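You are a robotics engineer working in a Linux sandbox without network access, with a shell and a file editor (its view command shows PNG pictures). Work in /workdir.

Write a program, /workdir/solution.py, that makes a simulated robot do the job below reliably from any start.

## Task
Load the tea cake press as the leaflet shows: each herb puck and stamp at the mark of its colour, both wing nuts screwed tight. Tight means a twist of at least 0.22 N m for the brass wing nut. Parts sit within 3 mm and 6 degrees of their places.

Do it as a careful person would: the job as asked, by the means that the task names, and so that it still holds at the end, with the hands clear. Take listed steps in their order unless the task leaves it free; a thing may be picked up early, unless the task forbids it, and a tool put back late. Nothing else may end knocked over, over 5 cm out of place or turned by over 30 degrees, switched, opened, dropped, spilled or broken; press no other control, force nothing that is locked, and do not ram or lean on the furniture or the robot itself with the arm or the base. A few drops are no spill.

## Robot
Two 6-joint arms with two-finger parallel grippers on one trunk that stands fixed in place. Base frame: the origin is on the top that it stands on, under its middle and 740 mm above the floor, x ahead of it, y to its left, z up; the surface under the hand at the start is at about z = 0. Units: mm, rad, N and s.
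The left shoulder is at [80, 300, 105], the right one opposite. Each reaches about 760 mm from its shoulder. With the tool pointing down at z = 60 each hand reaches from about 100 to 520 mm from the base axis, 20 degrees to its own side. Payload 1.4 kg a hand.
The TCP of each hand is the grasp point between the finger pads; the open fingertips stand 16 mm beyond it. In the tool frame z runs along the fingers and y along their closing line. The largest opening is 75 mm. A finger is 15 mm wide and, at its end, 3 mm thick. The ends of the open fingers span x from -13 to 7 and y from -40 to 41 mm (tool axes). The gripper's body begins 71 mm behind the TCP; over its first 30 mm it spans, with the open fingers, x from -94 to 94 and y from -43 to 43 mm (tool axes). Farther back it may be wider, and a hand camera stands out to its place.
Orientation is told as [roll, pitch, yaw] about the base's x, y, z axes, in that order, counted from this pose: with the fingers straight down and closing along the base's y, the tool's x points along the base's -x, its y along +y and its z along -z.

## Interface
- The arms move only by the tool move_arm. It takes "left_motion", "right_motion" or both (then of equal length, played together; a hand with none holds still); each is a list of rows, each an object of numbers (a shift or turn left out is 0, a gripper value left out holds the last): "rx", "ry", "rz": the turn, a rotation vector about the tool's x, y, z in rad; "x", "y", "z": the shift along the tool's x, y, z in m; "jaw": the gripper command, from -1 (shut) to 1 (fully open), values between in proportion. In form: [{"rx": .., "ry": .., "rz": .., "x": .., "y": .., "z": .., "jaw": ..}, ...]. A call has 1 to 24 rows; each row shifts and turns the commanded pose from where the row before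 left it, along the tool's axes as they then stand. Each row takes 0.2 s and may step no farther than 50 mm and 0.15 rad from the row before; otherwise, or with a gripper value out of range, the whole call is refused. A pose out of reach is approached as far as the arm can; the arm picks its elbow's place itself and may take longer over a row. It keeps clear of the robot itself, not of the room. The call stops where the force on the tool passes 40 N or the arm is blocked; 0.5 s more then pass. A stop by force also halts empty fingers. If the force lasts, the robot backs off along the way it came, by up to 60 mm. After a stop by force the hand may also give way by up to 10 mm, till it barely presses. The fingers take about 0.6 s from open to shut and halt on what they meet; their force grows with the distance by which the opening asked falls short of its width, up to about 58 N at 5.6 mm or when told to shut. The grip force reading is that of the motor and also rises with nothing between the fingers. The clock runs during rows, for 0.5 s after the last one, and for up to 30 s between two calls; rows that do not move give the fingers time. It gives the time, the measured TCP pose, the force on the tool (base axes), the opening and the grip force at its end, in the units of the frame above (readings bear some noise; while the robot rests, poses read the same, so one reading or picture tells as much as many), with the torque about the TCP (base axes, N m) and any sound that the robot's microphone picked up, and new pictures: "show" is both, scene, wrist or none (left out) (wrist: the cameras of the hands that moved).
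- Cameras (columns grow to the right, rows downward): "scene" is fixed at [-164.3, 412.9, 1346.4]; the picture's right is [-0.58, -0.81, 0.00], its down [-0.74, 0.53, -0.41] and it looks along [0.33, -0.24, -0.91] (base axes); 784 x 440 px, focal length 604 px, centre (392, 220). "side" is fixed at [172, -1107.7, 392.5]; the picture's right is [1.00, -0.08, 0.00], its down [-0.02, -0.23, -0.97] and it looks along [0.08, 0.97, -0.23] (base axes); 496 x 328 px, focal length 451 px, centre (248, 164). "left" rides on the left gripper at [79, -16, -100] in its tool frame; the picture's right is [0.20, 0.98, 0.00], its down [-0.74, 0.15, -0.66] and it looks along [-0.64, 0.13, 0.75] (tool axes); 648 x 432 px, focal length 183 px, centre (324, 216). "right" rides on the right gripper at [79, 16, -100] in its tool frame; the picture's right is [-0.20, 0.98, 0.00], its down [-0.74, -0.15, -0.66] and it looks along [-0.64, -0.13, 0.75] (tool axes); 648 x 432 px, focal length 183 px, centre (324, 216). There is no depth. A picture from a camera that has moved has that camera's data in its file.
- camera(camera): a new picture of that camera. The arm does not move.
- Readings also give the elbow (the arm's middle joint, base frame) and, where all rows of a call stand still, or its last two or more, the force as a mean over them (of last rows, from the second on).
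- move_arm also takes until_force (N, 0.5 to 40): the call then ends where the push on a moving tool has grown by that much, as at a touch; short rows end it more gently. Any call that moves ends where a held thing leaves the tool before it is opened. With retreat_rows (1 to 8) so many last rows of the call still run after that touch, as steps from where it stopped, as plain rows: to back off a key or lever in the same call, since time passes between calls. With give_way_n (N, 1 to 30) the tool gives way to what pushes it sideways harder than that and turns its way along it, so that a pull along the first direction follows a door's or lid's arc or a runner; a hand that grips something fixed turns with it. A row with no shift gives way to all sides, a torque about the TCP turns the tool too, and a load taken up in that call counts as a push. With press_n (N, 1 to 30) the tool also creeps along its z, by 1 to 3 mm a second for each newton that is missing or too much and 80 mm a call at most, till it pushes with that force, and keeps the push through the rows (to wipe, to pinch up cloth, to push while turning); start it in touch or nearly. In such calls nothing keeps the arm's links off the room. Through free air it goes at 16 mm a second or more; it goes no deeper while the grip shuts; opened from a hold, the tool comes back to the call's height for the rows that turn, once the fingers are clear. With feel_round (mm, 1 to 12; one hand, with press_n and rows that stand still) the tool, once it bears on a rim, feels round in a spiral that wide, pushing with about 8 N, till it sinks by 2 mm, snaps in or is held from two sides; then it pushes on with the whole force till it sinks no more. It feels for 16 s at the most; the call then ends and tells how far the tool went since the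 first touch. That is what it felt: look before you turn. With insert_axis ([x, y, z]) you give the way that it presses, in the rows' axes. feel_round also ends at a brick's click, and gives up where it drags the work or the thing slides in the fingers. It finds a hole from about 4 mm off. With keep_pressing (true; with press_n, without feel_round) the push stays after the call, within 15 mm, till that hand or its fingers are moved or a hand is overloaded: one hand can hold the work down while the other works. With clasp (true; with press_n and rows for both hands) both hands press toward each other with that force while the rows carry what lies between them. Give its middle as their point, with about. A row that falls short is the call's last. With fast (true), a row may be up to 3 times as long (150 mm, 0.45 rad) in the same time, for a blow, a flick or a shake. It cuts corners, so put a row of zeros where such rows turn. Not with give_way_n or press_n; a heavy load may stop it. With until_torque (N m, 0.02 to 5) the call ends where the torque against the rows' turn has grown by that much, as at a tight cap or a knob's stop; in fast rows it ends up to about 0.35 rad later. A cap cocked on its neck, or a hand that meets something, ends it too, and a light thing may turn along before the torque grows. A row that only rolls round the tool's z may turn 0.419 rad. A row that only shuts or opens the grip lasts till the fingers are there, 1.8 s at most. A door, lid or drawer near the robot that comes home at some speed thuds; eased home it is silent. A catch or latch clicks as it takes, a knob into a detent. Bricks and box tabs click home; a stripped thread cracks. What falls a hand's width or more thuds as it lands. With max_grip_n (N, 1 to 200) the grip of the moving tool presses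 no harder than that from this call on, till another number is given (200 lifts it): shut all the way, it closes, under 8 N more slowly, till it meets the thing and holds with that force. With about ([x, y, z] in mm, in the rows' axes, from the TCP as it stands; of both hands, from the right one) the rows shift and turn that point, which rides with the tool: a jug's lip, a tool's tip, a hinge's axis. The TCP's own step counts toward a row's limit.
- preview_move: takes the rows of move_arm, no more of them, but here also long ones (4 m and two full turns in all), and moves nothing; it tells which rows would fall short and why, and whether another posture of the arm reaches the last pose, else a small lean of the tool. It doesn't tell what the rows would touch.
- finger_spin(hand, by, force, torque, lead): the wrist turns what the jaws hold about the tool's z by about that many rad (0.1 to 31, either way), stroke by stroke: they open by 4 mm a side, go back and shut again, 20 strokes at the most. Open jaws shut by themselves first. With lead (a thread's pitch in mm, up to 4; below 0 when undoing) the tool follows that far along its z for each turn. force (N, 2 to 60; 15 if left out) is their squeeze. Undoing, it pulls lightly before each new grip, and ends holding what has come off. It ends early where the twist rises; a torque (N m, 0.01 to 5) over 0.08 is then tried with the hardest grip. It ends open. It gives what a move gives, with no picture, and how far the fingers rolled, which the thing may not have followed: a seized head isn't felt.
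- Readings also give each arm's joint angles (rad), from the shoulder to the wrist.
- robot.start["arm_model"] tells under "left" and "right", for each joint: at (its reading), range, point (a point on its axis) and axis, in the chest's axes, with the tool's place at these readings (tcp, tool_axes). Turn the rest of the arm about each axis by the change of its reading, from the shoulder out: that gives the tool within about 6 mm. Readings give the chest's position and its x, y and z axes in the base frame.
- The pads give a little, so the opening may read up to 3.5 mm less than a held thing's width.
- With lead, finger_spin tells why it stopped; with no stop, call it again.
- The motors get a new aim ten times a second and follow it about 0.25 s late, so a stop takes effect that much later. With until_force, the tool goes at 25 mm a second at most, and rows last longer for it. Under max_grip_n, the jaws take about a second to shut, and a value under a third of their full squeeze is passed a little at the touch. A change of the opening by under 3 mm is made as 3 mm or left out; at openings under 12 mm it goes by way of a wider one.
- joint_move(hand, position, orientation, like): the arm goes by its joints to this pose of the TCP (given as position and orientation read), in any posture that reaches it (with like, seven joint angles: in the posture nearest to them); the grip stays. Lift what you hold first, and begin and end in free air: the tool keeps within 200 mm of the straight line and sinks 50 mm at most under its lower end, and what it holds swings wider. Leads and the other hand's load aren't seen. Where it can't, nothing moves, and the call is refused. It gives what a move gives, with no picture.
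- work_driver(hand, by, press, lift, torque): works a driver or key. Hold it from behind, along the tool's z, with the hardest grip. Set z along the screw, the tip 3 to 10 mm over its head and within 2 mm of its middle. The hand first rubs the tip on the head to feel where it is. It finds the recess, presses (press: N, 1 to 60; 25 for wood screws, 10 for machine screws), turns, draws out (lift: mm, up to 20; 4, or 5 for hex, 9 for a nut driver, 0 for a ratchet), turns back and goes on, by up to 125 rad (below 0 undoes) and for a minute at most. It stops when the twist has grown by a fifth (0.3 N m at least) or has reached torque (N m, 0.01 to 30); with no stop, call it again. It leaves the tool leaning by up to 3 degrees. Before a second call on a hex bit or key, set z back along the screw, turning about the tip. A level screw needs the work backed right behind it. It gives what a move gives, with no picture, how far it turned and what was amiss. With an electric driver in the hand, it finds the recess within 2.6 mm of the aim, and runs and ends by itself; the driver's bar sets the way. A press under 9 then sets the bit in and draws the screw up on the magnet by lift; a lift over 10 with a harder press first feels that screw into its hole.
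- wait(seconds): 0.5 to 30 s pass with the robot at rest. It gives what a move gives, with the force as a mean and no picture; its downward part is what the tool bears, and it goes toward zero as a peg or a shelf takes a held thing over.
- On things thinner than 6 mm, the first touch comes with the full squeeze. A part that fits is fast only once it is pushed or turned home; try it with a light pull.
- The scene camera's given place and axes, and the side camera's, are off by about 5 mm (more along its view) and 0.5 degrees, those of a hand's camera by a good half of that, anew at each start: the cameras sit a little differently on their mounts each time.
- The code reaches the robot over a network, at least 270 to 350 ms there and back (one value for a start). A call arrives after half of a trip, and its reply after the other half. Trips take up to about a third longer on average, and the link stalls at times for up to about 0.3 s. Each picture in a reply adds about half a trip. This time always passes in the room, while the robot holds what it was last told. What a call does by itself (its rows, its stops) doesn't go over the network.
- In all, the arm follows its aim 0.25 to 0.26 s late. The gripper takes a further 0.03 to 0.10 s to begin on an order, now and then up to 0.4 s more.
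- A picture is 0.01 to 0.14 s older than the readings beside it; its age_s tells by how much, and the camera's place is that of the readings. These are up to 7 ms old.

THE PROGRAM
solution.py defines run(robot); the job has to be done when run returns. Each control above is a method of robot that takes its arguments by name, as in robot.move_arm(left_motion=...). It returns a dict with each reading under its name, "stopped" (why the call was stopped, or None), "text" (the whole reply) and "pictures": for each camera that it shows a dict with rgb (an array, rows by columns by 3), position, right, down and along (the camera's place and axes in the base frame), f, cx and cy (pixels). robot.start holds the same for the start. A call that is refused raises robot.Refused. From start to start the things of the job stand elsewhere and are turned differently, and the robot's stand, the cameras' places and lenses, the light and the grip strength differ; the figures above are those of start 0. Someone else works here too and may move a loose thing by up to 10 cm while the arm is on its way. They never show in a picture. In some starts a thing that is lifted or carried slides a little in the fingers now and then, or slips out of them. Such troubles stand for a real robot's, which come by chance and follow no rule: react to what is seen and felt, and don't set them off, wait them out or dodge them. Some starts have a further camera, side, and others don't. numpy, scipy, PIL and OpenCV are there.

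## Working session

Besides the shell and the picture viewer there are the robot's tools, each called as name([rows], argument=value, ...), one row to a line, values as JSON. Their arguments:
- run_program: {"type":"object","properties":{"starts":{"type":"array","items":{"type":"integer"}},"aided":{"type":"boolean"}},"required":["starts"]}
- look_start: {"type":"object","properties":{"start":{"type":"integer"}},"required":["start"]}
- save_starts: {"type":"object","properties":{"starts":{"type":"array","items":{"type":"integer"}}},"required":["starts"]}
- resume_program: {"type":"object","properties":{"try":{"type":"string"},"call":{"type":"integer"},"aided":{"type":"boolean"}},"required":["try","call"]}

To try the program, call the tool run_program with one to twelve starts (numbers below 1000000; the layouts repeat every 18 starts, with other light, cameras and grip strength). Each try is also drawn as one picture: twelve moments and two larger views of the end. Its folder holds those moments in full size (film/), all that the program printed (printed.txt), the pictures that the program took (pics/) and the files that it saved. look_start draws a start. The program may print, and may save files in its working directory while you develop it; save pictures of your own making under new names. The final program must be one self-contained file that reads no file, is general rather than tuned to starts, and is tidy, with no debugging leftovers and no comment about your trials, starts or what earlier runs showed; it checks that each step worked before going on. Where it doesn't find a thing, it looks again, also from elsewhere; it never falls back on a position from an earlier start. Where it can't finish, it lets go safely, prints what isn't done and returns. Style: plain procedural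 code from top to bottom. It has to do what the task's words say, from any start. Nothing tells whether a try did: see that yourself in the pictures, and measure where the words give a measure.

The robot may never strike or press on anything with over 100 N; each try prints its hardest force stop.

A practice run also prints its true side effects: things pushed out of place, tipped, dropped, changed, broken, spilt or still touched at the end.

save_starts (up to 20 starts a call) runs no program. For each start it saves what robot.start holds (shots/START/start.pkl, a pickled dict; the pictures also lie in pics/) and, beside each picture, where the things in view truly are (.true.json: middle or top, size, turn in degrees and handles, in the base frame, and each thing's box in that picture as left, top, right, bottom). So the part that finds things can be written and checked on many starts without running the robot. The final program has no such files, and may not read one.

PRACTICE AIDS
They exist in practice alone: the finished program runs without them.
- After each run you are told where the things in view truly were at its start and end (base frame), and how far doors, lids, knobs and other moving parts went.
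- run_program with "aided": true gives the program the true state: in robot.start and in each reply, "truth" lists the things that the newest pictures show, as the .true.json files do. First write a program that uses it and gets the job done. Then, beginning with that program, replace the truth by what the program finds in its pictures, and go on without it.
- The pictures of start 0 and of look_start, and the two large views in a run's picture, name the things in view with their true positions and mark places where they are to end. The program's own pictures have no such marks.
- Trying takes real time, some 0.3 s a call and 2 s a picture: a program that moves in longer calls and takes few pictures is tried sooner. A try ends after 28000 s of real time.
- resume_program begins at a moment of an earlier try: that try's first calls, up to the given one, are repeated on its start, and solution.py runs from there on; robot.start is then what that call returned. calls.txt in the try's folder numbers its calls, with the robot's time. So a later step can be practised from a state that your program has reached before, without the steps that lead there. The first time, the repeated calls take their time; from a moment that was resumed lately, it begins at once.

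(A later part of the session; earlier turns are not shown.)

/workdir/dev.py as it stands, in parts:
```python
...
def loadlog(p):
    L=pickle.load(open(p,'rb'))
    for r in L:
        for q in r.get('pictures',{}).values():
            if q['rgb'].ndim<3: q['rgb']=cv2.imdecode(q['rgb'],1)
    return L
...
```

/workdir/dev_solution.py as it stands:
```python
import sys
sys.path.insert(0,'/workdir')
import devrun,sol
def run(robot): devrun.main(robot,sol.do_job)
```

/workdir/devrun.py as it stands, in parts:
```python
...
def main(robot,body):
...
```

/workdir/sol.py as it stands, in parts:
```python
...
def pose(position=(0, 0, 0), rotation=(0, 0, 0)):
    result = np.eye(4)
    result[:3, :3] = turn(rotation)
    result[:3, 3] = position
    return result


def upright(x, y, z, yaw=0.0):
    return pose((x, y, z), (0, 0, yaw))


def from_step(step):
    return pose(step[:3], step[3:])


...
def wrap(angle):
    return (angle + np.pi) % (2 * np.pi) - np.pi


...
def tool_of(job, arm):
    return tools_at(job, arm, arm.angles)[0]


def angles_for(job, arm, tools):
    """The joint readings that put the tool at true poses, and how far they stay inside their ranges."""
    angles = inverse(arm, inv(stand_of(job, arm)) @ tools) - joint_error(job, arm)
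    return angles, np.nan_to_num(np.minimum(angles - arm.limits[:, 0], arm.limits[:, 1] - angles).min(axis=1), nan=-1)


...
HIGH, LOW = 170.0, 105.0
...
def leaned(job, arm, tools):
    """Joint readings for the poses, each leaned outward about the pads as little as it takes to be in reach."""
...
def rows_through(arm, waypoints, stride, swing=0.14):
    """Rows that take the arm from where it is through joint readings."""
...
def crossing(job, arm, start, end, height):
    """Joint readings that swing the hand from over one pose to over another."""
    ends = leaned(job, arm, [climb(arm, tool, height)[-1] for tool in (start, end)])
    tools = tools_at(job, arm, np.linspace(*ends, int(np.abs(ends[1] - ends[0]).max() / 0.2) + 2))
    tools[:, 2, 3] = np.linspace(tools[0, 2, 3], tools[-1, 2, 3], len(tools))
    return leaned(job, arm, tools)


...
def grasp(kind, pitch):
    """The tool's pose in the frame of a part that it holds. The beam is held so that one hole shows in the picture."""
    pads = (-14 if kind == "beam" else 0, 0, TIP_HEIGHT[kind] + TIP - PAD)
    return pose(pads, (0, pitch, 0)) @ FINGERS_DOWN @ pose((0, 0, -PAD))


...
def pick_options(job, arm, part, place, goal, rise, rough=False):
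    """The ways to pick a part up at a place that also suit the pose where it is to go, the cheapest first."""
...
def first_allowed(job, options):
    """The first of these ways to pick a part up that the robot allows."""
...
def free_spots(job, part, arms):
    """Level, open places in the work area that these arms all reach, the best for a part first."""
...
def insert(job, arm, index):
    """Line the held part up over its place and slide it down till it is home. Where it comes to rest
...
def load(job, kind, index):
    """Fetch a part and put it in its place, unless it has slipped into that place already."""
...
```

View /workdir/runs/036_start213/film.png

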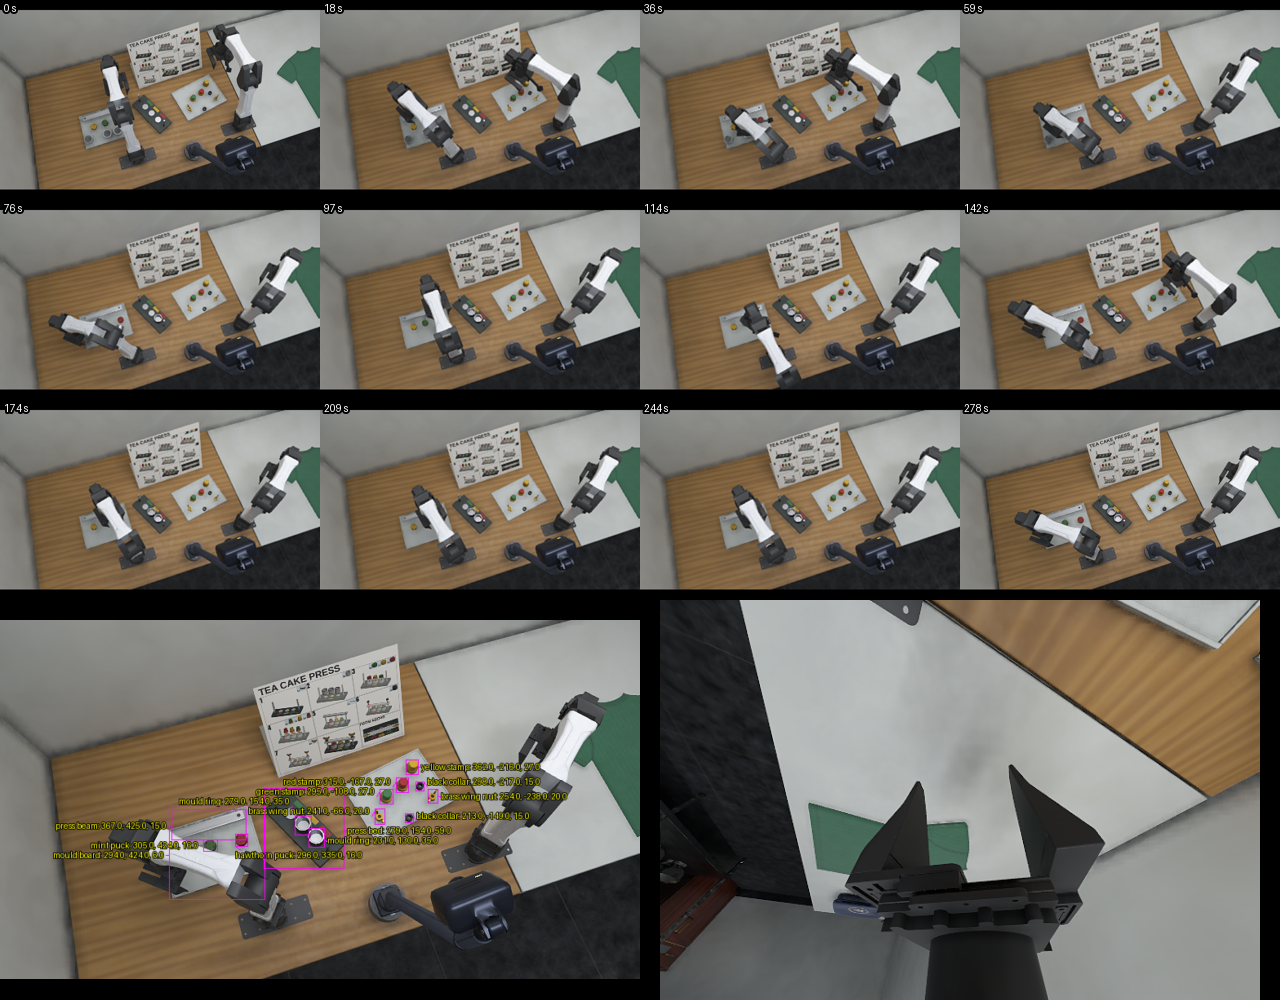

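```bash
cd /workdir && grep -v "landmark\|preview" runs/036_start213/trace.txt | cut -c1-200 | sed -n 175,260p; cat t_view.py; grep -c . runs/036_start213/calls.txt; sed -n 55,70p runs/036_start213/calls.txt | cut -c1-200
```

```text
58 candidate ring None 0.22 1.00 0.72 [304.4 -174.3 7.7] False True
58 candidate ring None 0.21 0.82 0.89 [241.9 -71.7 8.6] False True
58 candidate ring tilted by 90 degrees None 0.27 0.82 1.00 [215.1 -141.1 8.2] False True
59 > move_arm left 9  [241.3 356.9 170.9] F [0.8 0.4 0.6] Mz 0.01 gap 75.00 0.00 
59 part puck red 0.94 0.91 1.00 [0.1 -0.2 0.1 | -0.1 0.1 -1.5]
59 part puck green 0.96 0.94 1.00 [0.0 0.9 -0.3 | -0.2 0.1 -0.4]
59 candidate ring None 0.36 0.97 0.91 [284.6 413.6 7.2] False True
59 candidate ring None 0.30 0.87 0.91 [277.4 336.8 7.6] False True
60 > move_arm right 17  [173.7 -430.0 170.7] F [0.0 -0.8 0.2] Mz 0.02 gap 75.00 0.00 
60 candidate ring tilted by 90 degrees None 0.39 1.00 1.00 [353.2 -254.4 8.2] True True
60 candidate ring None 0.23 0.74 0.94 [332.1 -233.2 7.6] True True
60 candidate ring tilted by 90 degrees None 0.23 0.95 0.84 [244.9 -276.4 8.9] True True
61 > move_arm right 13  [230.9 -293.8 172.5] F [1.0 -1.6 0.7] Mz 0.01 gap 75.00 0.10 
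61 part collar None 0.80 1.00 0.90 [-0.0 0.7 -0.5 | 0.3 0.2 -0.6]
61 part nut None 0.70 0.94 1.00 [-0.7 -0.3 -0.1 | 0.1 -0.8 -0.5]
61 candidate ring None 0.25 1.00 0.71 [301.1 -180.6 7.5] False True
61 candidate ring None 0.21 0.93 0.69 [462.5 -217.8 -1.0] True True
61 candidate ring None 0.20 0.98 0.78 [282.5 -127.7 7.8] False True
62 > move_arm right 13  [170.1 -168.8 172.6] F [1.3 0.6 1.8] Mz 0.04 gap 75.00 0.10 
62 part collar None 0.82 1.00 1.00 [-0.6 -0.5 -0.6 | 0.4 -0.2 -0.3]
62 part nut None 0.61 0.62 1.00 [-1.6 0.3 -0.6 | -0.1 0.8 0.4]
62 part nut None 0.67 0.88 1.00 [0.5 -0.8 -0.4 | 0.2 0.5 0.0]
62 candidate ring None 0.23 0.99 0.75 [334.8 -215.0 7.7] False True
62 candidate ring None 0.22 1.00 0.77 [273.8 -117.9 7.5] False True
63 > move_arm right 7  [169.1 -46.6 172.5] F [-0.3 -1.7 -1.4] Mz -0.01 gap 75.00 0.00 
63 part collar None 0.85 1.00 1.00 [0.8 -0.8 -0.2 | -0.7 0.3 1.7]
63 part nut None 0.65 1.00 1.00 [0.7 -0.1 -0.0 | 0.5 -0.0 0.4]
63 candidate ring None 0.23 0.98 0.74 [275.7 -105.6 8.4] False True
64 > move_arm right 24  [187.9 -467.2 175.1] F [1.4 -0.8 -0.2] Mz -0.04 gap 75.00 0.20 
65 > move_arm left 17  [168.5 72.0 173.6] F [0.0 -1.0 0.7] Mz 0.00 gap 75.00 0.00 
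65 candidate ring None 0.20 0.83 0.97 [225.3 -43.3 5.6] False True
66 > move_arm left 7  [193.1 182.2 170.8] F [1.0 -2.1 0.8] Mz -0.01 gap 75.00 0.00 
66 candidate ring tilted by 90 degrees None 0.39 1.00 1.00 [340.8 308.5 7.1] True True
66 candidate ring None 0.30 0.87 0.92 [273.1 328.7 7.7] False True
66 candidate ring None 0.23 0.84 0.94 [286.3 403.3 8.2] False True
67 > move_arm left 13  [229.8 349.1 169.4] F [0.5 0.3 1.1] Mz -0.04 gap 75.00 0.10 
67 part puck red 0.95 0.88 1.00 [-0.2 0.1 0.1 | -0.2 0.1 -0.1]
67 part puck green 0.95 0.89 1.00 [0.0 0.1 -0.1 | -0.4 0.0 -1.0]
67 candidate ring None 0.57 1.00 0.60 [114.6 323.4 -1.2] True True
67 candidate ring None 0.33 0.97 0.91 [283.8 413.2 7.7] False False
67 candidate ring None 0.33 1.00 0.90 [278.2 335.6 7.9] False False
188 plans inf
320 relay [242.0 456.0 8.0] inf
321 > move_arm left 10  [187.3 470.6 174.0] F [1.3 -0.3 0.0] Mz -0.02 gap 75.00 0.00 
import sys,pickle,cv2,sol
from sol import *
from dev import *
L=loadlog(f'runs/{sys.argv[1]}/log.pkl'); by={r['call'][0]:r for r in L}
tiles=[]; z=2 if len(sys.argv)<=3 else 1
for n in map(int,sys.argv[2:]):
    r=by[n]; job=pickle.loads(by[n+1]['job']); job.reply=r
    arm=[a for a in job.arms if a.hand in r['pictures']][0]
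    v=hand_view(job,arm); rgb=r['pictures'][arm.hand]['rgb']
    im=overlay(job,v,np.uint8(np.clip(rgb*1.2,0,255)),z); cv2.putText(im,str(n),(5,20),0,.7,(0,255,255),2); tiles.append(im)
if len(tiles)>1:
    while len(tiles)%2: tiles.append(tiles[0]*0)
    tiles=[np.hstack(tiles[i:i+2]) for i in range(0,len(tiles),2)]
cv2.imwrite('v/a.png',np.vstack(tiles))
321
55 126.5 s move_arm
56 133.2 s move_arm
57 138.0 s move_arm
58 142.1 s move_arm
59 146.8 s move_arm
60 152.8 s move_arm
61 157.7 s move_arm
62 162.8 s move_arm
63 167.0 s move_arm
64 174.5 s move_arm
65 178.7 s move_arm
66 182.9 s move_arm
67 188.1 s move_arm
68 190.4 s preview_move
69 190.7 s preview_move
70 191.0 s preview_move
```

```bash
cd /workdir && python - <<'P'
import pickle
L=pickle.load(open('runs/036_start213/log.pkl','rb'))
from collections import Counter
c=Counter()
for r in L:
    if r['call'][1]=='preview_move':
        t=r['text']
        import re
        c[re.sub(r'\d+','N',t)[:330]]+=1
for k,v in c.most_common(12): print(v,k,'\n')
P
```

```text
196 left hand would fall short: row N, N, N, N, N, N, N, N (row N: the arm would meet the robot's body; short by N.N mm and N.N rad; no clear posture reaches the last pose from here) 

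55 left hand would fall short: row N, N, N, N, N, N, N (row N: the arm would meet the robot's body; short by N.N mm and N.N rad; no clear posture reaches the last pose from here) 

6 every row is in reach 

2 left hand would fall short: row N, N, N, N, N, N, N (row N: the arm would meet the robot's body; short by N.N mm and N.N rad; no clear posture reaches the last pose from here; it does with the tool turned by [-N.N, -N.N, -N.N] rad about the base axes) 

1 left hand would fall short: row N, N, N, N, N, N, N (row N: the arm would meet the robot's body; short by N.N mm and N.N rad; no clear posture reaches the last pose from here; it does with the tool turned by [-N.N, N.N, -N.N] rad about the base axes) 

1 left hand would fall short: row N, N, N, N, N, N, N (row N: the arm would meet the robot's body; short by N.N mm and N.N rad; no clear posture reaches the last pose from here; it does with the tool turned by [N.N, N.N, N.N] rad about the base axes) 

1 left hand would fall short: row N, N, N, N, N, N (row N: the arm would meet the robot's body; short by N.N mm and N.N rad; no clear posture reaches the last pose from here) 
```

```bash
cd /workdir && python t_view.py 036_start213 46 67 >/dev/null 2>&1 || python t_view.py 036_start213 43 67; ls runs/036_start213 runs/036_start213/film
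```

```text
runs/036_start213:
calls.txt
film
film.png
log.pkl
pics
printed.txt
solution.py
trace.txt

runs/036_start213/film:
00_0s.png
01_18s.png
02_36s.png
03_59s.png
04_76s.png
05_97s.png
06_114s.png
07_142s.png
08_174s.png
09_209s.png
10_244s.png
11_278s.png
```

View /workdir/v/a.png

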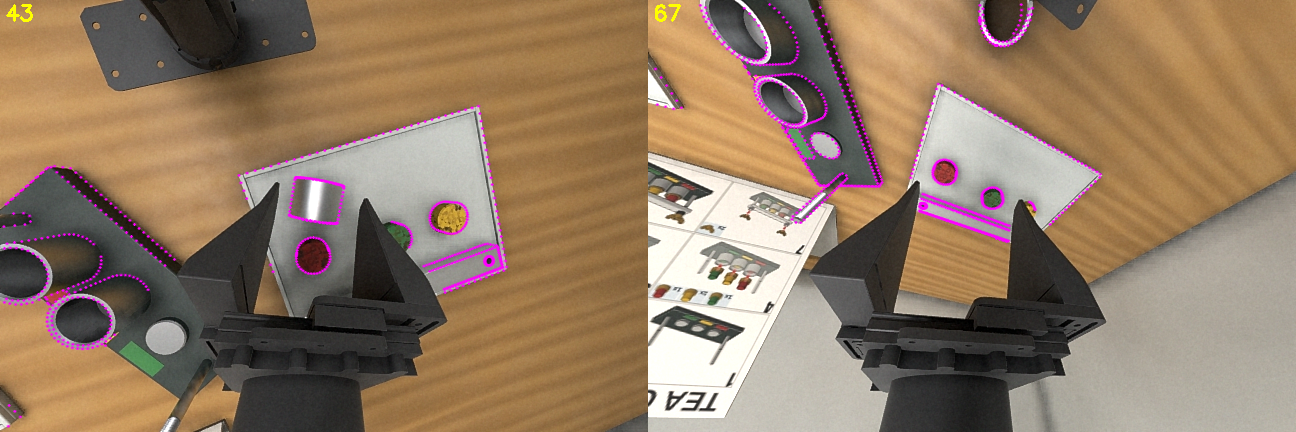

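```bash
cd /workdir && echo "036_start213 67" > resume.txt && cat > solution.py <<'P'
import sys
sys.path.insert(0,'/workdir')
import devrun,sol
from sol import *
def body(job):
    arm=job.arms[0]; print(arm.limits, arm.foot[:3,3])
    for r in (50,64,80,100):
      place=upright(arm.foot[0,3]+r*np.cos(.39),arm.foot[1,3]+r*np.sin(.39),0,.39)
      for pitch in (-0.95,-0.8,-0.65,0.5,0.65,0.8,0.95,1.1):
        out=[]
        for yaw in (-0.6,-0.3,0,0.3,0.6):
            tool=place@upright(0,0,0,yaw)@pose((0,0,5))@grasp("ring",pitch)
            a,room=angles_for(job,arm,tool[None])
            if room[0]<0.0: out.append('lim%.2f'%room[0]); continue
            pre=pose(tool[:3,2]*-40)@tool
            try:
                way=np.vstack([crossing(job,arm,tool_of(job,arm),pose((60*np.cos(.39),60*np.sin(.39),60))@pre,HIGH)[::-2][::-1],leaned(job,arm,[pre]),a])
                t=job.robot.preview_move(left_motion=rows_through(arm,way,1000,3))["text"]
            except Exception as e: t=str(e)
            out.append(('OK%.2f'%room[0]) if 'every row' in t else 'no')
        print(r,pitch,out)
def run(robot): devrun.main(robot,body)
P
```

```text
(no output)
```

resume_program(try="036_start213", call=67)

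```text
start 213: the program ran to its end; ended at 210 s after 66 calls; force stops 0; side effects: none; picture: runs/037_start213/film.png
truly, at the start (base frame, mm): press bed middle [279.0, 154.0, 59.0], turned 26.0 degrees; mould ring middle [234.0, 530.0, 25.0], turned -59.0 degrees; hawthorn puck middle [296.0, 335.0, 16.0], turned -85.0 degrees; red stamp middle [315.0, -167.0, 27.0], turned -153.0 degrees; mould ring middle [234.0, 422.0, 25.0], turned -89.0 degrees; chrysanthemum puck middle [302.0, 491.0, 16.0], turned -176.0 degrees; yellow stamp middle [362.0, -216.0, 27.0], turned -79.0 degrees; mould ring middle [233.0, 364.0, 25.0], turned 3.0 degrees; mint puck middle [305.0, 424.0, 16.0], turned -89.0 degrees; green stamp middle [295.0, -108.0, 27.0], turned -36.0 degrees; press beam middle [367.0, 425.0, 15.0], turned -89.0 degrees; black collar middle [298.0, -217.0, 15.0], turned 99.0 degrees; black collar middle [213.0, -149.0, 15.0], turned -23.0 degrees; brass wing nut middle [241.0, -66.0, 20.0], turned -169.0 degrees; brass wing nut middle [254.0, -238.0, 20.0], turned 127.0 degrees; mould board middle [294.0, 424.0, 6.0], turned -89.0 degrees
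truly, at the end (base frame, mm): press bed middle [279.0, 154.0, 59.0], turned 26.0 degrees; mould ring middle [279.0, 154.0, 35.0], turned -123.0 degrees; hawthorn puck middle [296.0, 335.0, 16.0], turned -85.0 degrees; red stamp middle [315.0, -167.0, 27.0], turned -153.0 degrees; mould ring middle [119.0, 324.0, 17.0], turned -119.0 degrees; chrysanthemum puck middle [302.0, 491.0, 16.0], turned -176.0 degrees; yellow stamp middle [362.0, -216.0, 27.0], turned -79.0 degrees; mould ring middle [231.0, 130.0, 35.0], turned -105.0 degrees; mint puck middle [305.0, 424.0, 16.0], turned -89.0 degrees; green stamp middle [295.0, -108.0, 27.0], turned -36.0 degrees; press beam middle [367.0, 425.0, 15.0], turned -89.0 degrees; black collar middle [298.0, -217.0, 15.0], turned 99.0 degrees; black collar middle [213.0, -149.0, 15.0], turned -23.0 degrees; brass wing nut middle [241.0, -66.0, 20.0], turned -169.0 degrees; brass wing nut middle [254.0, -238.0, 20.0], turned 127.0 degrees; mould board middle [294.0, 424.0, 6.0], turned -89.0 degrees
[[-2.58  3.02]
 [-1.54  2.06]
 [ 0.03  3.05]
 [-1.54  1.54]
 [ 0.03  3.11]
 [-2.06  2.06]] [ 60. 300.   0.]
50 -0.95 ['lim-0.87', 'lim-0.95', 'lim-0.59', 'lim-0.60', 'lim-0.91']
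50 -0.8 ['lim-0.75', 'lim-0.87', 'lim-0.40', 'lim-0.41', 'lim-0.80']
50 -0.65 ['lim-0.51', 'lim-0.67', 'lim-0.19', 'lim-0.20', 'lim-0.57']
50 0.5 ['no', 'no', 'no', 'no', 'no']
50 0.65 ['no', 'no', 'no', 'no', 'no']
50 0.8 ['no', 'no', 'no', 'no', 'no']
50 0.95 ['no', 'no', 'no', 'no', 'no']
50 1.1 ['no', 'no', 'no', 'no', 'no']
64 -0.95 ['lim-0.77', 'lim-0.88', 'lim-0.56', 'lim-0.57', 'lim-0.82']
64 -0.8 ['lim-0.58', 'lim-0.74', 'lim-0.35', 'lim-0.36', 'lim-0.64']
64 -0.65 ['lim-0.19', 'lim-0.29', 'lim-0.13', 'lim-0.11', 'lim-0.24']
64 0.5 ['no', 'no', 'no', 'no', 'no']
64 0.65 ['no', 'no', 'no', 'no', 'no']
64 0.8 ['no', 'no', 'no', 'no', 'no']
64 0.95 ['no', 'no', 'no', 'no', 'no']
64 1.1 ['no', 'no', 'no', 'no', 'no']
80 -0.95 ['lim-0.63', 'lim-0.77', 'lim-0.53', 'lim-0.53', 'lim-0.68']
80 -0.8 ['lim-0.33', 'lim-0.46', 'lim-0.29', 'lim-0.28', 'lim-0.38']
80 -0.65 ['no', 'no', 'lim-0.05', 'lim-0.02', 'no']
80 0.5 ['no', 'no', 'no', 'no', 'no']
80 0.65 ['no', 'no', 'no', 'no', 'no']
80 0.8 ['no', 'OK0.25', 'OK0.25', 'OK0.25', 'no']
80 0.95 ['no', 'no', 'no', 'no', 'no']
80 1.1 ['no', 'no', 'no', 'no', 'no']
100 -0.95 ['lim-0.38', 'lim-0.50', 'lim-0.46', 'lim-0.57', 'lim-0.42']
100 -0.8 ['no', 'lim-0.01', 'lim-1.00', 'lim-0.04', 'no']
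100 -0.65 ['no', 'no', 'no', 'no', 'no']
100 0.5 ['no', 'no', 'OK0.33', 'OK0.34', 'OK0.35']
100 0.65 ['OK0.30', 'OK0.28', 'OK0.28', 'OK0.28', 'OK0.30']
100 0.8 ['OK0.25', 'OK0.22', 'OK0.22', 'OK0.22', 'OK0.24']
100 0.95 ['no', 'no', 'no', 'no', 'no']
100 1.1 ['no', 'no', 'no', 'no', 'no']
calls 133 pics 1 real 17 s cpu 2 clock 188.1
```

```bash
cd /workdir && cat > t_su.py <<'P'
import pickle,sol
from sol import *
from dev import *
L=loadlog('runs/036_start213/log.pkl'); by={r['call'][0]:r for r in L}
job=pickle.loads(by[51]['job']); job.reply=by[46]
arm=job.arms[0]; part=arm.part
print(by[51]['call'][1], [by[n]['call'][1] for n in range(46,52)])
rows=by[51]['call'][2]['left_motion']
T=arm.read.copy()
for r in rows:
    T=T@from_step(np.array([r.get(k,0) for k in ('x','y','z','rx','ry','rz')])*(1000,1000,1000,1,1,1)); print(np.round(T[:3,3]),np.round(T[:3,2],2),np.round(T[:3,1],2))
print([np.round(s[:3,3]) for s in free_spots(job,part,[arm])[:60:5]])
P
python t_su.py; grep -h -A12 "stand up" runs/03[0-6]*/trace.txt | grep "stand up\|> move" | cut -c1-110 | head -80
```

```text
move_arm ['move_arm', 'preview_move', 'preview_move', 'preview_move', 'preview_move', 'move_arm']
[246. 353.  77.] [-0.48  0.28 -0.83] [0.43 0.9  0.05]
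[246. 352. 101.] [-0.45  0.29 -0.85] [0.43 0.9  0.08]
[246. 352. 113.] [-0.38  0.31 -0.87] [0.42 0.9  0.13]
[245. 352. 125.] [-0.32  0.32 -0.89] [0.41 0.89 0.18]
[245. 351. 137.] [-0.25  0.34 -0.91] [0.39 0.89 0.23]
[244. 351. 149.] [-0.18  0.36 -0.92] [0.37 0.89 0.27]
[240. 353. 149.] [-0.12  0.35 -0.93] [0.28 0.91 0.3 ]
[237. 354. 150.] [-0.07  0.34 -0.94] [0.18 0.93 0.32]
[235. 356. 150.] [-0.01  0.33 -0.94] [0.09 0.94 0.33]
[233. 357. 150.] [ 0.05  0.33 -0.94] [-0.01  0.94  0.33]
[231. 359. 151.] [ 0.1   0.33 -0.94] [-0.11  0.94  0.32]
[230. 360. 151.] [ 0.16  0.33 -0.93] [-0.21  0.93  0.3 ]
[230. 361. 151.] [ 0.21  0.34 -0.92] [-0.3   0.91  0.27]
[230. 363. 152.] [ 0.27  0.35 -0.9 ] [-0.39  0.89  0.23]
[230. 364. 153.] [ 0.32  0.36 -0.88] [-0.47  0.86  0.18]
[230. 366. 153.] [ 0.37  0.37 -0.85] [-0.54  0.83  0.13]
[231. 367. 153.] [ 0.42  0.39 -0.82] [-0.61  0.79  0.07]
[232. 369. 154.] [ 0.46  0.41 -0.79] [-0.66  0.75 -0.  ]
[232. 370. 130.] [ 0.46  0.41 -0.79] [-0.66  0.75 -0.  ]
[232. 370. 106.] [ 0.46  0.41 -0.79] [-0.66  0.75 -0.  ]
[232. 370.  82.] [ 0.46  0.41 -0.79] [-0.66  0.75 -0.  ]
[232. 370.  58.] [ 0.46  0.41 -0.79] [-0.66  0.75 -0.  ]
[232. 370.  58.] [ 0.46  0.41 -0.79] [-0.66  0.75 -0.  ]
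[array([254., 384.,   8.]), array([242., 408.,   8.]), array([254., 396.,   8.]), array([242., 480.,   8.]), array([230., 432.,   8.]), array([230., 480.,   8.]), array([230., 396.,   8.]), array([242., 336.,   8.]), array([230., 348.,   8.]), array([326.,  60.,   0.]), array([314.,  48.,   0.]), array([146., 492.,   0.])]
18 stand up collar tilted by 90 degrees -9.08 (0.62, 3.141592653589793)
19 > move_arm right 20  [191.1 -463.8 169.4] F [0.3 -2.1 1.7] Mz -0.03 gap 74.90 0.00 
20 > move_arm left 24  [407.7 187.4 160.5] F [-2.1 2.5 -1.1] Mz -0.02 gap 40.00 0.10 
21 > move_arm left 17  [249.8 -114.5 76.6] F [-0.2 -0.1 1.0] Mz 0.04 gap 40.00 0.00 
22 > move_arm left 2  [243.5 -119.3 60.6] F [-0.5 -1.5 0.2] Mz 0.06 gap 40.00 0.10 
47 stand up nut tilted by 90 degrees -9.51 (0.62, 0)
48 > move_arm right 18  [259.7 -64.0 67.6] F [-0.2 -0.2 0.4] Mz -0.02 gap 65.90 0.00 
49 > move_arm right 2  [263.1 -62.6 45.3] F [1.0 2.0 0.6] Mz -0.03 gap 65.90 0.10 
70 stand up stamp tilted by 101 degrees -7.59 (-0.36, 3.141592653589793)
71 > move_arm right 13  [326.4 -154.3 84.5] F [0.0 0.2 0.5] Mz -0.01 gap 53.80 0.10 
72 > move_arm right 2  [329.4 -155.0 62.5] F [1.0 2.7 1.0] Mz 0.00 gap 53.80 0.00 
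105 stand up ring tilted by 90 degrees -7.78 (-0.36, 3.141592653589793)
106 > move_arm left 9  [259.5 421.9 96.5] F [1.6 0.5 1.2] Mz 0.03 gap 64.00 0.10 
107 > move_arm left 2  [261.8 422.5 76.1] F [0.3 -0.1 0.5] Mz -0.01 gap 64.00 0.00 
22 stand up collar tilted by 90 degrees -7.84 (-0.36, 0)
23 > move_arm right 8  [259.8 -119.7 72.5] F [0.4 -0.1 0.9] Mz -0.02 gap 39.60 0.10 
24 > move_arm right 2  [263.7 -119.1 49.9] F [0.6 0.4 0.5] Mz 0.00 gap 39.60 0.10 
25 > move_arm right 2  [260.9 -117.8 28.8] F [-1.0 -0.7 0.1] Mz 0.00 gap 39.60 0.10 
47 stand up nut tilted by 90 degrees -9.47 (0.62, 0)
48 > move_arm right 20  [200.2 -463.3 172.9] F [1.6 -1.0 1.4] Mz 0.01 gap 74.80 0.10 
49 > move_arm left 24  [404.9 188.8 169.6] F [-3.8 3.0 -2.4] Mz 0.00 gap 64.80 0.10 
50 > move_arm left 18  [257.1 -101.9 72.9] F [0.3 0.1 0.8] Mz 0.02 gap 64.80 0.10 
51 > move_arm left 3  [257.2 -101.7 131.5] F [0.7 1.0 -1.6] Mz -0.05 gap 64.80 0.10 
51 stand up nut tilted by 140 degrees -7.66 (-0.36, 3.141592653589793)
52 > move_arm left 24  [349.0 375.0 165.4] F [3.8 0.8 1.7] Mz -0.01 gap 64.80 0.10 
53 > move_arm left 14  [199.5 471.3 174.6] F [0.5 1.9 0.5] Mz -0.02 gap 64.80 0.10 
54 > move_arm right 19  [257.5 -101.7 76.6] F [0.0 0.2 1.2] Mz 0.00 gap 65.60 0.10 
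55 > move_arm right 2  [261.2 -101.4 58.2] F [-0.7 0.0 1.1] Mz -0.02 gap 65.60 0.10 
65 stand up nut tilted by 90 degrees -7.43 (-0.36, 3.141592653589793)
66 > move_arm right 18  [275.7 -148.4 76.0] F [0.3 0.6 0.8] Mz 0.02 gap 65.60 0.10 
67 > move_arm right 2  [277.2 -145.2 47.7] F [0.0 -0.4 0.8] Mz -0.03 gap 65.60 0.00 
88 stand up stamp tilted by 101 degrees -7.69 (-0.36, 3.141592653589793)
89 > move_arm right 9  [340.9 -147.9 86.2] F [-0.1 0.2 0.8] Mz -0.01 gap 54.40 0.00 
90 > move_arm right 2  [342.7 -148.4 63.3] F [0.2 0.4 0.4] Mz 0.03 gap 54.40 0.10 
149 stand up ring tilted by 90 degrees -7.37 (-0.36, 3.141592653589793)
150 > move_arm left 8  [285.6 422.0 95.7] F [-0.1 0.3 0.0] Mz -0.03 gap 54.00 0.00 
151 > move_arm left 2  [285.9 420.8 75.0] F [0.1 0.9 0.8] Mz 0.01 gap 54.00 0.10 
41 stand up ring tilted by 90 degrees -9.10 (0.62, 0)
42 > move_arm left 9  [245.2 350.8 91.6] F [-0.4 1.2 -0.3] Mz 0.01 gap 64.00 0.00 
43 > move_arm left 2  [242.8 353.0 73.2] F [3.5 -0.5 -0.9] Mz 0.02 gap 64.00 0.20 
```

```bash
cd /workdir && cat > solution.py <<'P'
import sys
sys.path.insert(0,'/workdir')
import devrun,sol
from sol import *
def body(job):
    arm=job.arms[0]; part=[p for p in job.parts if p.kind=='ring' and not p.seated][0]
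    spot=upright(242,456,8)
    for kind in ('ring','collar'):
     part.kind=kind
     for b in (0.39,-0.5):
      for r in (80,90,100,115):
        part.place=upright(arm.foot[0,3]+r*np.cos(b),arm.foot[1,3]+r*np.sin(b),0,b)
        out=[]
        for p in (0.36,0.5,0.65,0.8):
            sol.PITCHES=(p,)
            ops=[o for o in pick_options(job,arm,part,part.place,spot,25,rough=True) if o.way[0]==p and abs(wrap(o.way[1]))<0.4]
            out.append('%.1f/%d'%(first_allowed(job,ops).cost,len(ops)))
        print(kind,b,r,out)
def run(robot): devrun.main(robot,body)
P
```

```text
(no output)
```

resume_program(try="036_start213", call=67)

```text
start 213: the program ran to its end; ended at 245 s after 140 calls; force stops 0; side effects: none; picture: runs/038_start213/film.png
truly, at the start (base frame, mm): press bed middle [279.0, 154.0, 59.0], turned 26.0 degrees; mould ring middle [234.0, 530.0, 25.0], turned -59.0 degrees; hawthorn puck middle [296.0, 335.0, 16.0], turned -85.0 degrees; red stamp middle [315.0, -167.0, 27.0], turned -153.0 degrees; mould ring middle [234.0, 422.0, 25.0], turned -89.0 degrees; chrysanthemum puck middle [302.0, 491.0, 16.0], turned -176.0 degrees; yellow stamp middle [362.0, -216.0, 27.0], turned -79.0 degrees; mould ring middle [233.0, 364.0, 25.0], turned 3.0 degrees; mint puck middle [305.0, 424.0, 16.0], turned -89.0 degrees; green stamp middle [295.0, -108.0, 27.0], turned -36.0 degrees; press beam middle [367.0, 425.0, 15.0], turned -89.0 degrees; black collar middle [298.0, -217.0, 15.0], turned 99.0 degrees; black collar middle [213.0, -149.0, 15.0], turned -23.0 degrees; brass wing nut middle [241.0, -66.0, 20.0], turned -169.0 degrees; brass wing nut middle [254.0, -238.0, 20.0], turned 127.0 degrees;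 mould board middle [294.0, 424.0, 6.0], turned -89.0 degrees
truly, at the end (base frame, mm): press bed middle [279.0, 154.0, 59.0], turned 26.0 degrees; mould ring middle [279.0, 154.0, 35.0], turned -123.0 degrees; hawthorn puck middle [296.0, 335.0, 16.0], turned -85.0 degrees; red stamp middle [315.0, -167.0, 27.0], turned -153.0 degrees; mould ring middle [119.0, 324.0, 17.0], turned -119.0 degrees; chrysanthemum puck middle [302.0, 491.0, 16.0], turned -176.0 degrees; yellow stamp middle [362.0, -216.0, 27.0], turned -79.0 degrees; mould ring middle [231.0, 130.0, 35.0], turned -105.0 degrees; mint puck middle [305.0, 424.0, 16.0], turned -89.0 degrees; green stamp middle [295.0, -108.0, 27.0], turned -36.0 degrees; press beam middle [367.0, 425.0, 15.0], turned -89.0 degrees; black collar middle [298.0, -217.0, 15.0], turned 99.0 degrees; black collar middle [213.0, -149.0, 15.0], turned -23.0 degrees; brass wing nut middle [241.0, -66.0, 20.0], turned -169.0 degrees; brass wing nut middle [254.0, -238.0, 20.0], turned 127.0 degrees; mould board middle [294.0, 424.0, 6.0], turned -89.0 degrees
ring 0.39 80 ['inf/30', 'inf/60', 'inf/30', '6.5/30']
ring 0.39 90 ['inf/30', '1.7/60', '2.6/30', '6.1/28']
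ring 0.39 100 ['1.3/30', '1.7/60', '2.7/30', '6.6/24']
ring 0.39 115 ['1.7/30', '1.7/60', '3.7/30', '7.5/24']
ring -0.5 80 ['inf/30', '1.7/60', '3.5/30', '34.1/10']
ring -0.5 90 ['1.3/30', '1.8/60', '3.8/30', '35.6/4']
ring -0.5 100 ['1.3/30', '2.3/60', '5.5/18', 'inf/2']
ring -0.5 115 ['2.5/30', '11.4/60', '20.6/7', 'inf/1']
collar 0.39 80 ['inf/30', 'inf/60', 'inf/30', 'inf/2']
collar 0.39 90 ['inf/30', '2.6/60', '5.8/30', '41.8/2']
collar 0.39 100 ['2.2/30', '4.0/60', '6.8/30', '42.3/4']
collar 0.39 115 ['5.4/30', '5.2/60', '8.7/30', 'inf/0']
collar -0.5 80 ['inf/30', 'inf/60', '6.6/22', 'inf/0']
collar -0.5 90 ['inf/30', '2.1/60', '11.3/18', 'inf/0']
collar -0.5 100 ['1.2/30', '2.2/60', '11.4/12', 'inf/0']
collar -0.5 115 ['2.5/30', '4.6/36', '11.7/4', 'inf/0']
calls 207 pics 1 real 53 s cpu 16 clock 188.1
```

```bash
cd /workdir && cp dev_solution.py solution.py && df -h /workdir | tail -1 && du -sh runs
```

```text
/dev/vda        252G   11G   71G  14% /
8.1G	runs
```

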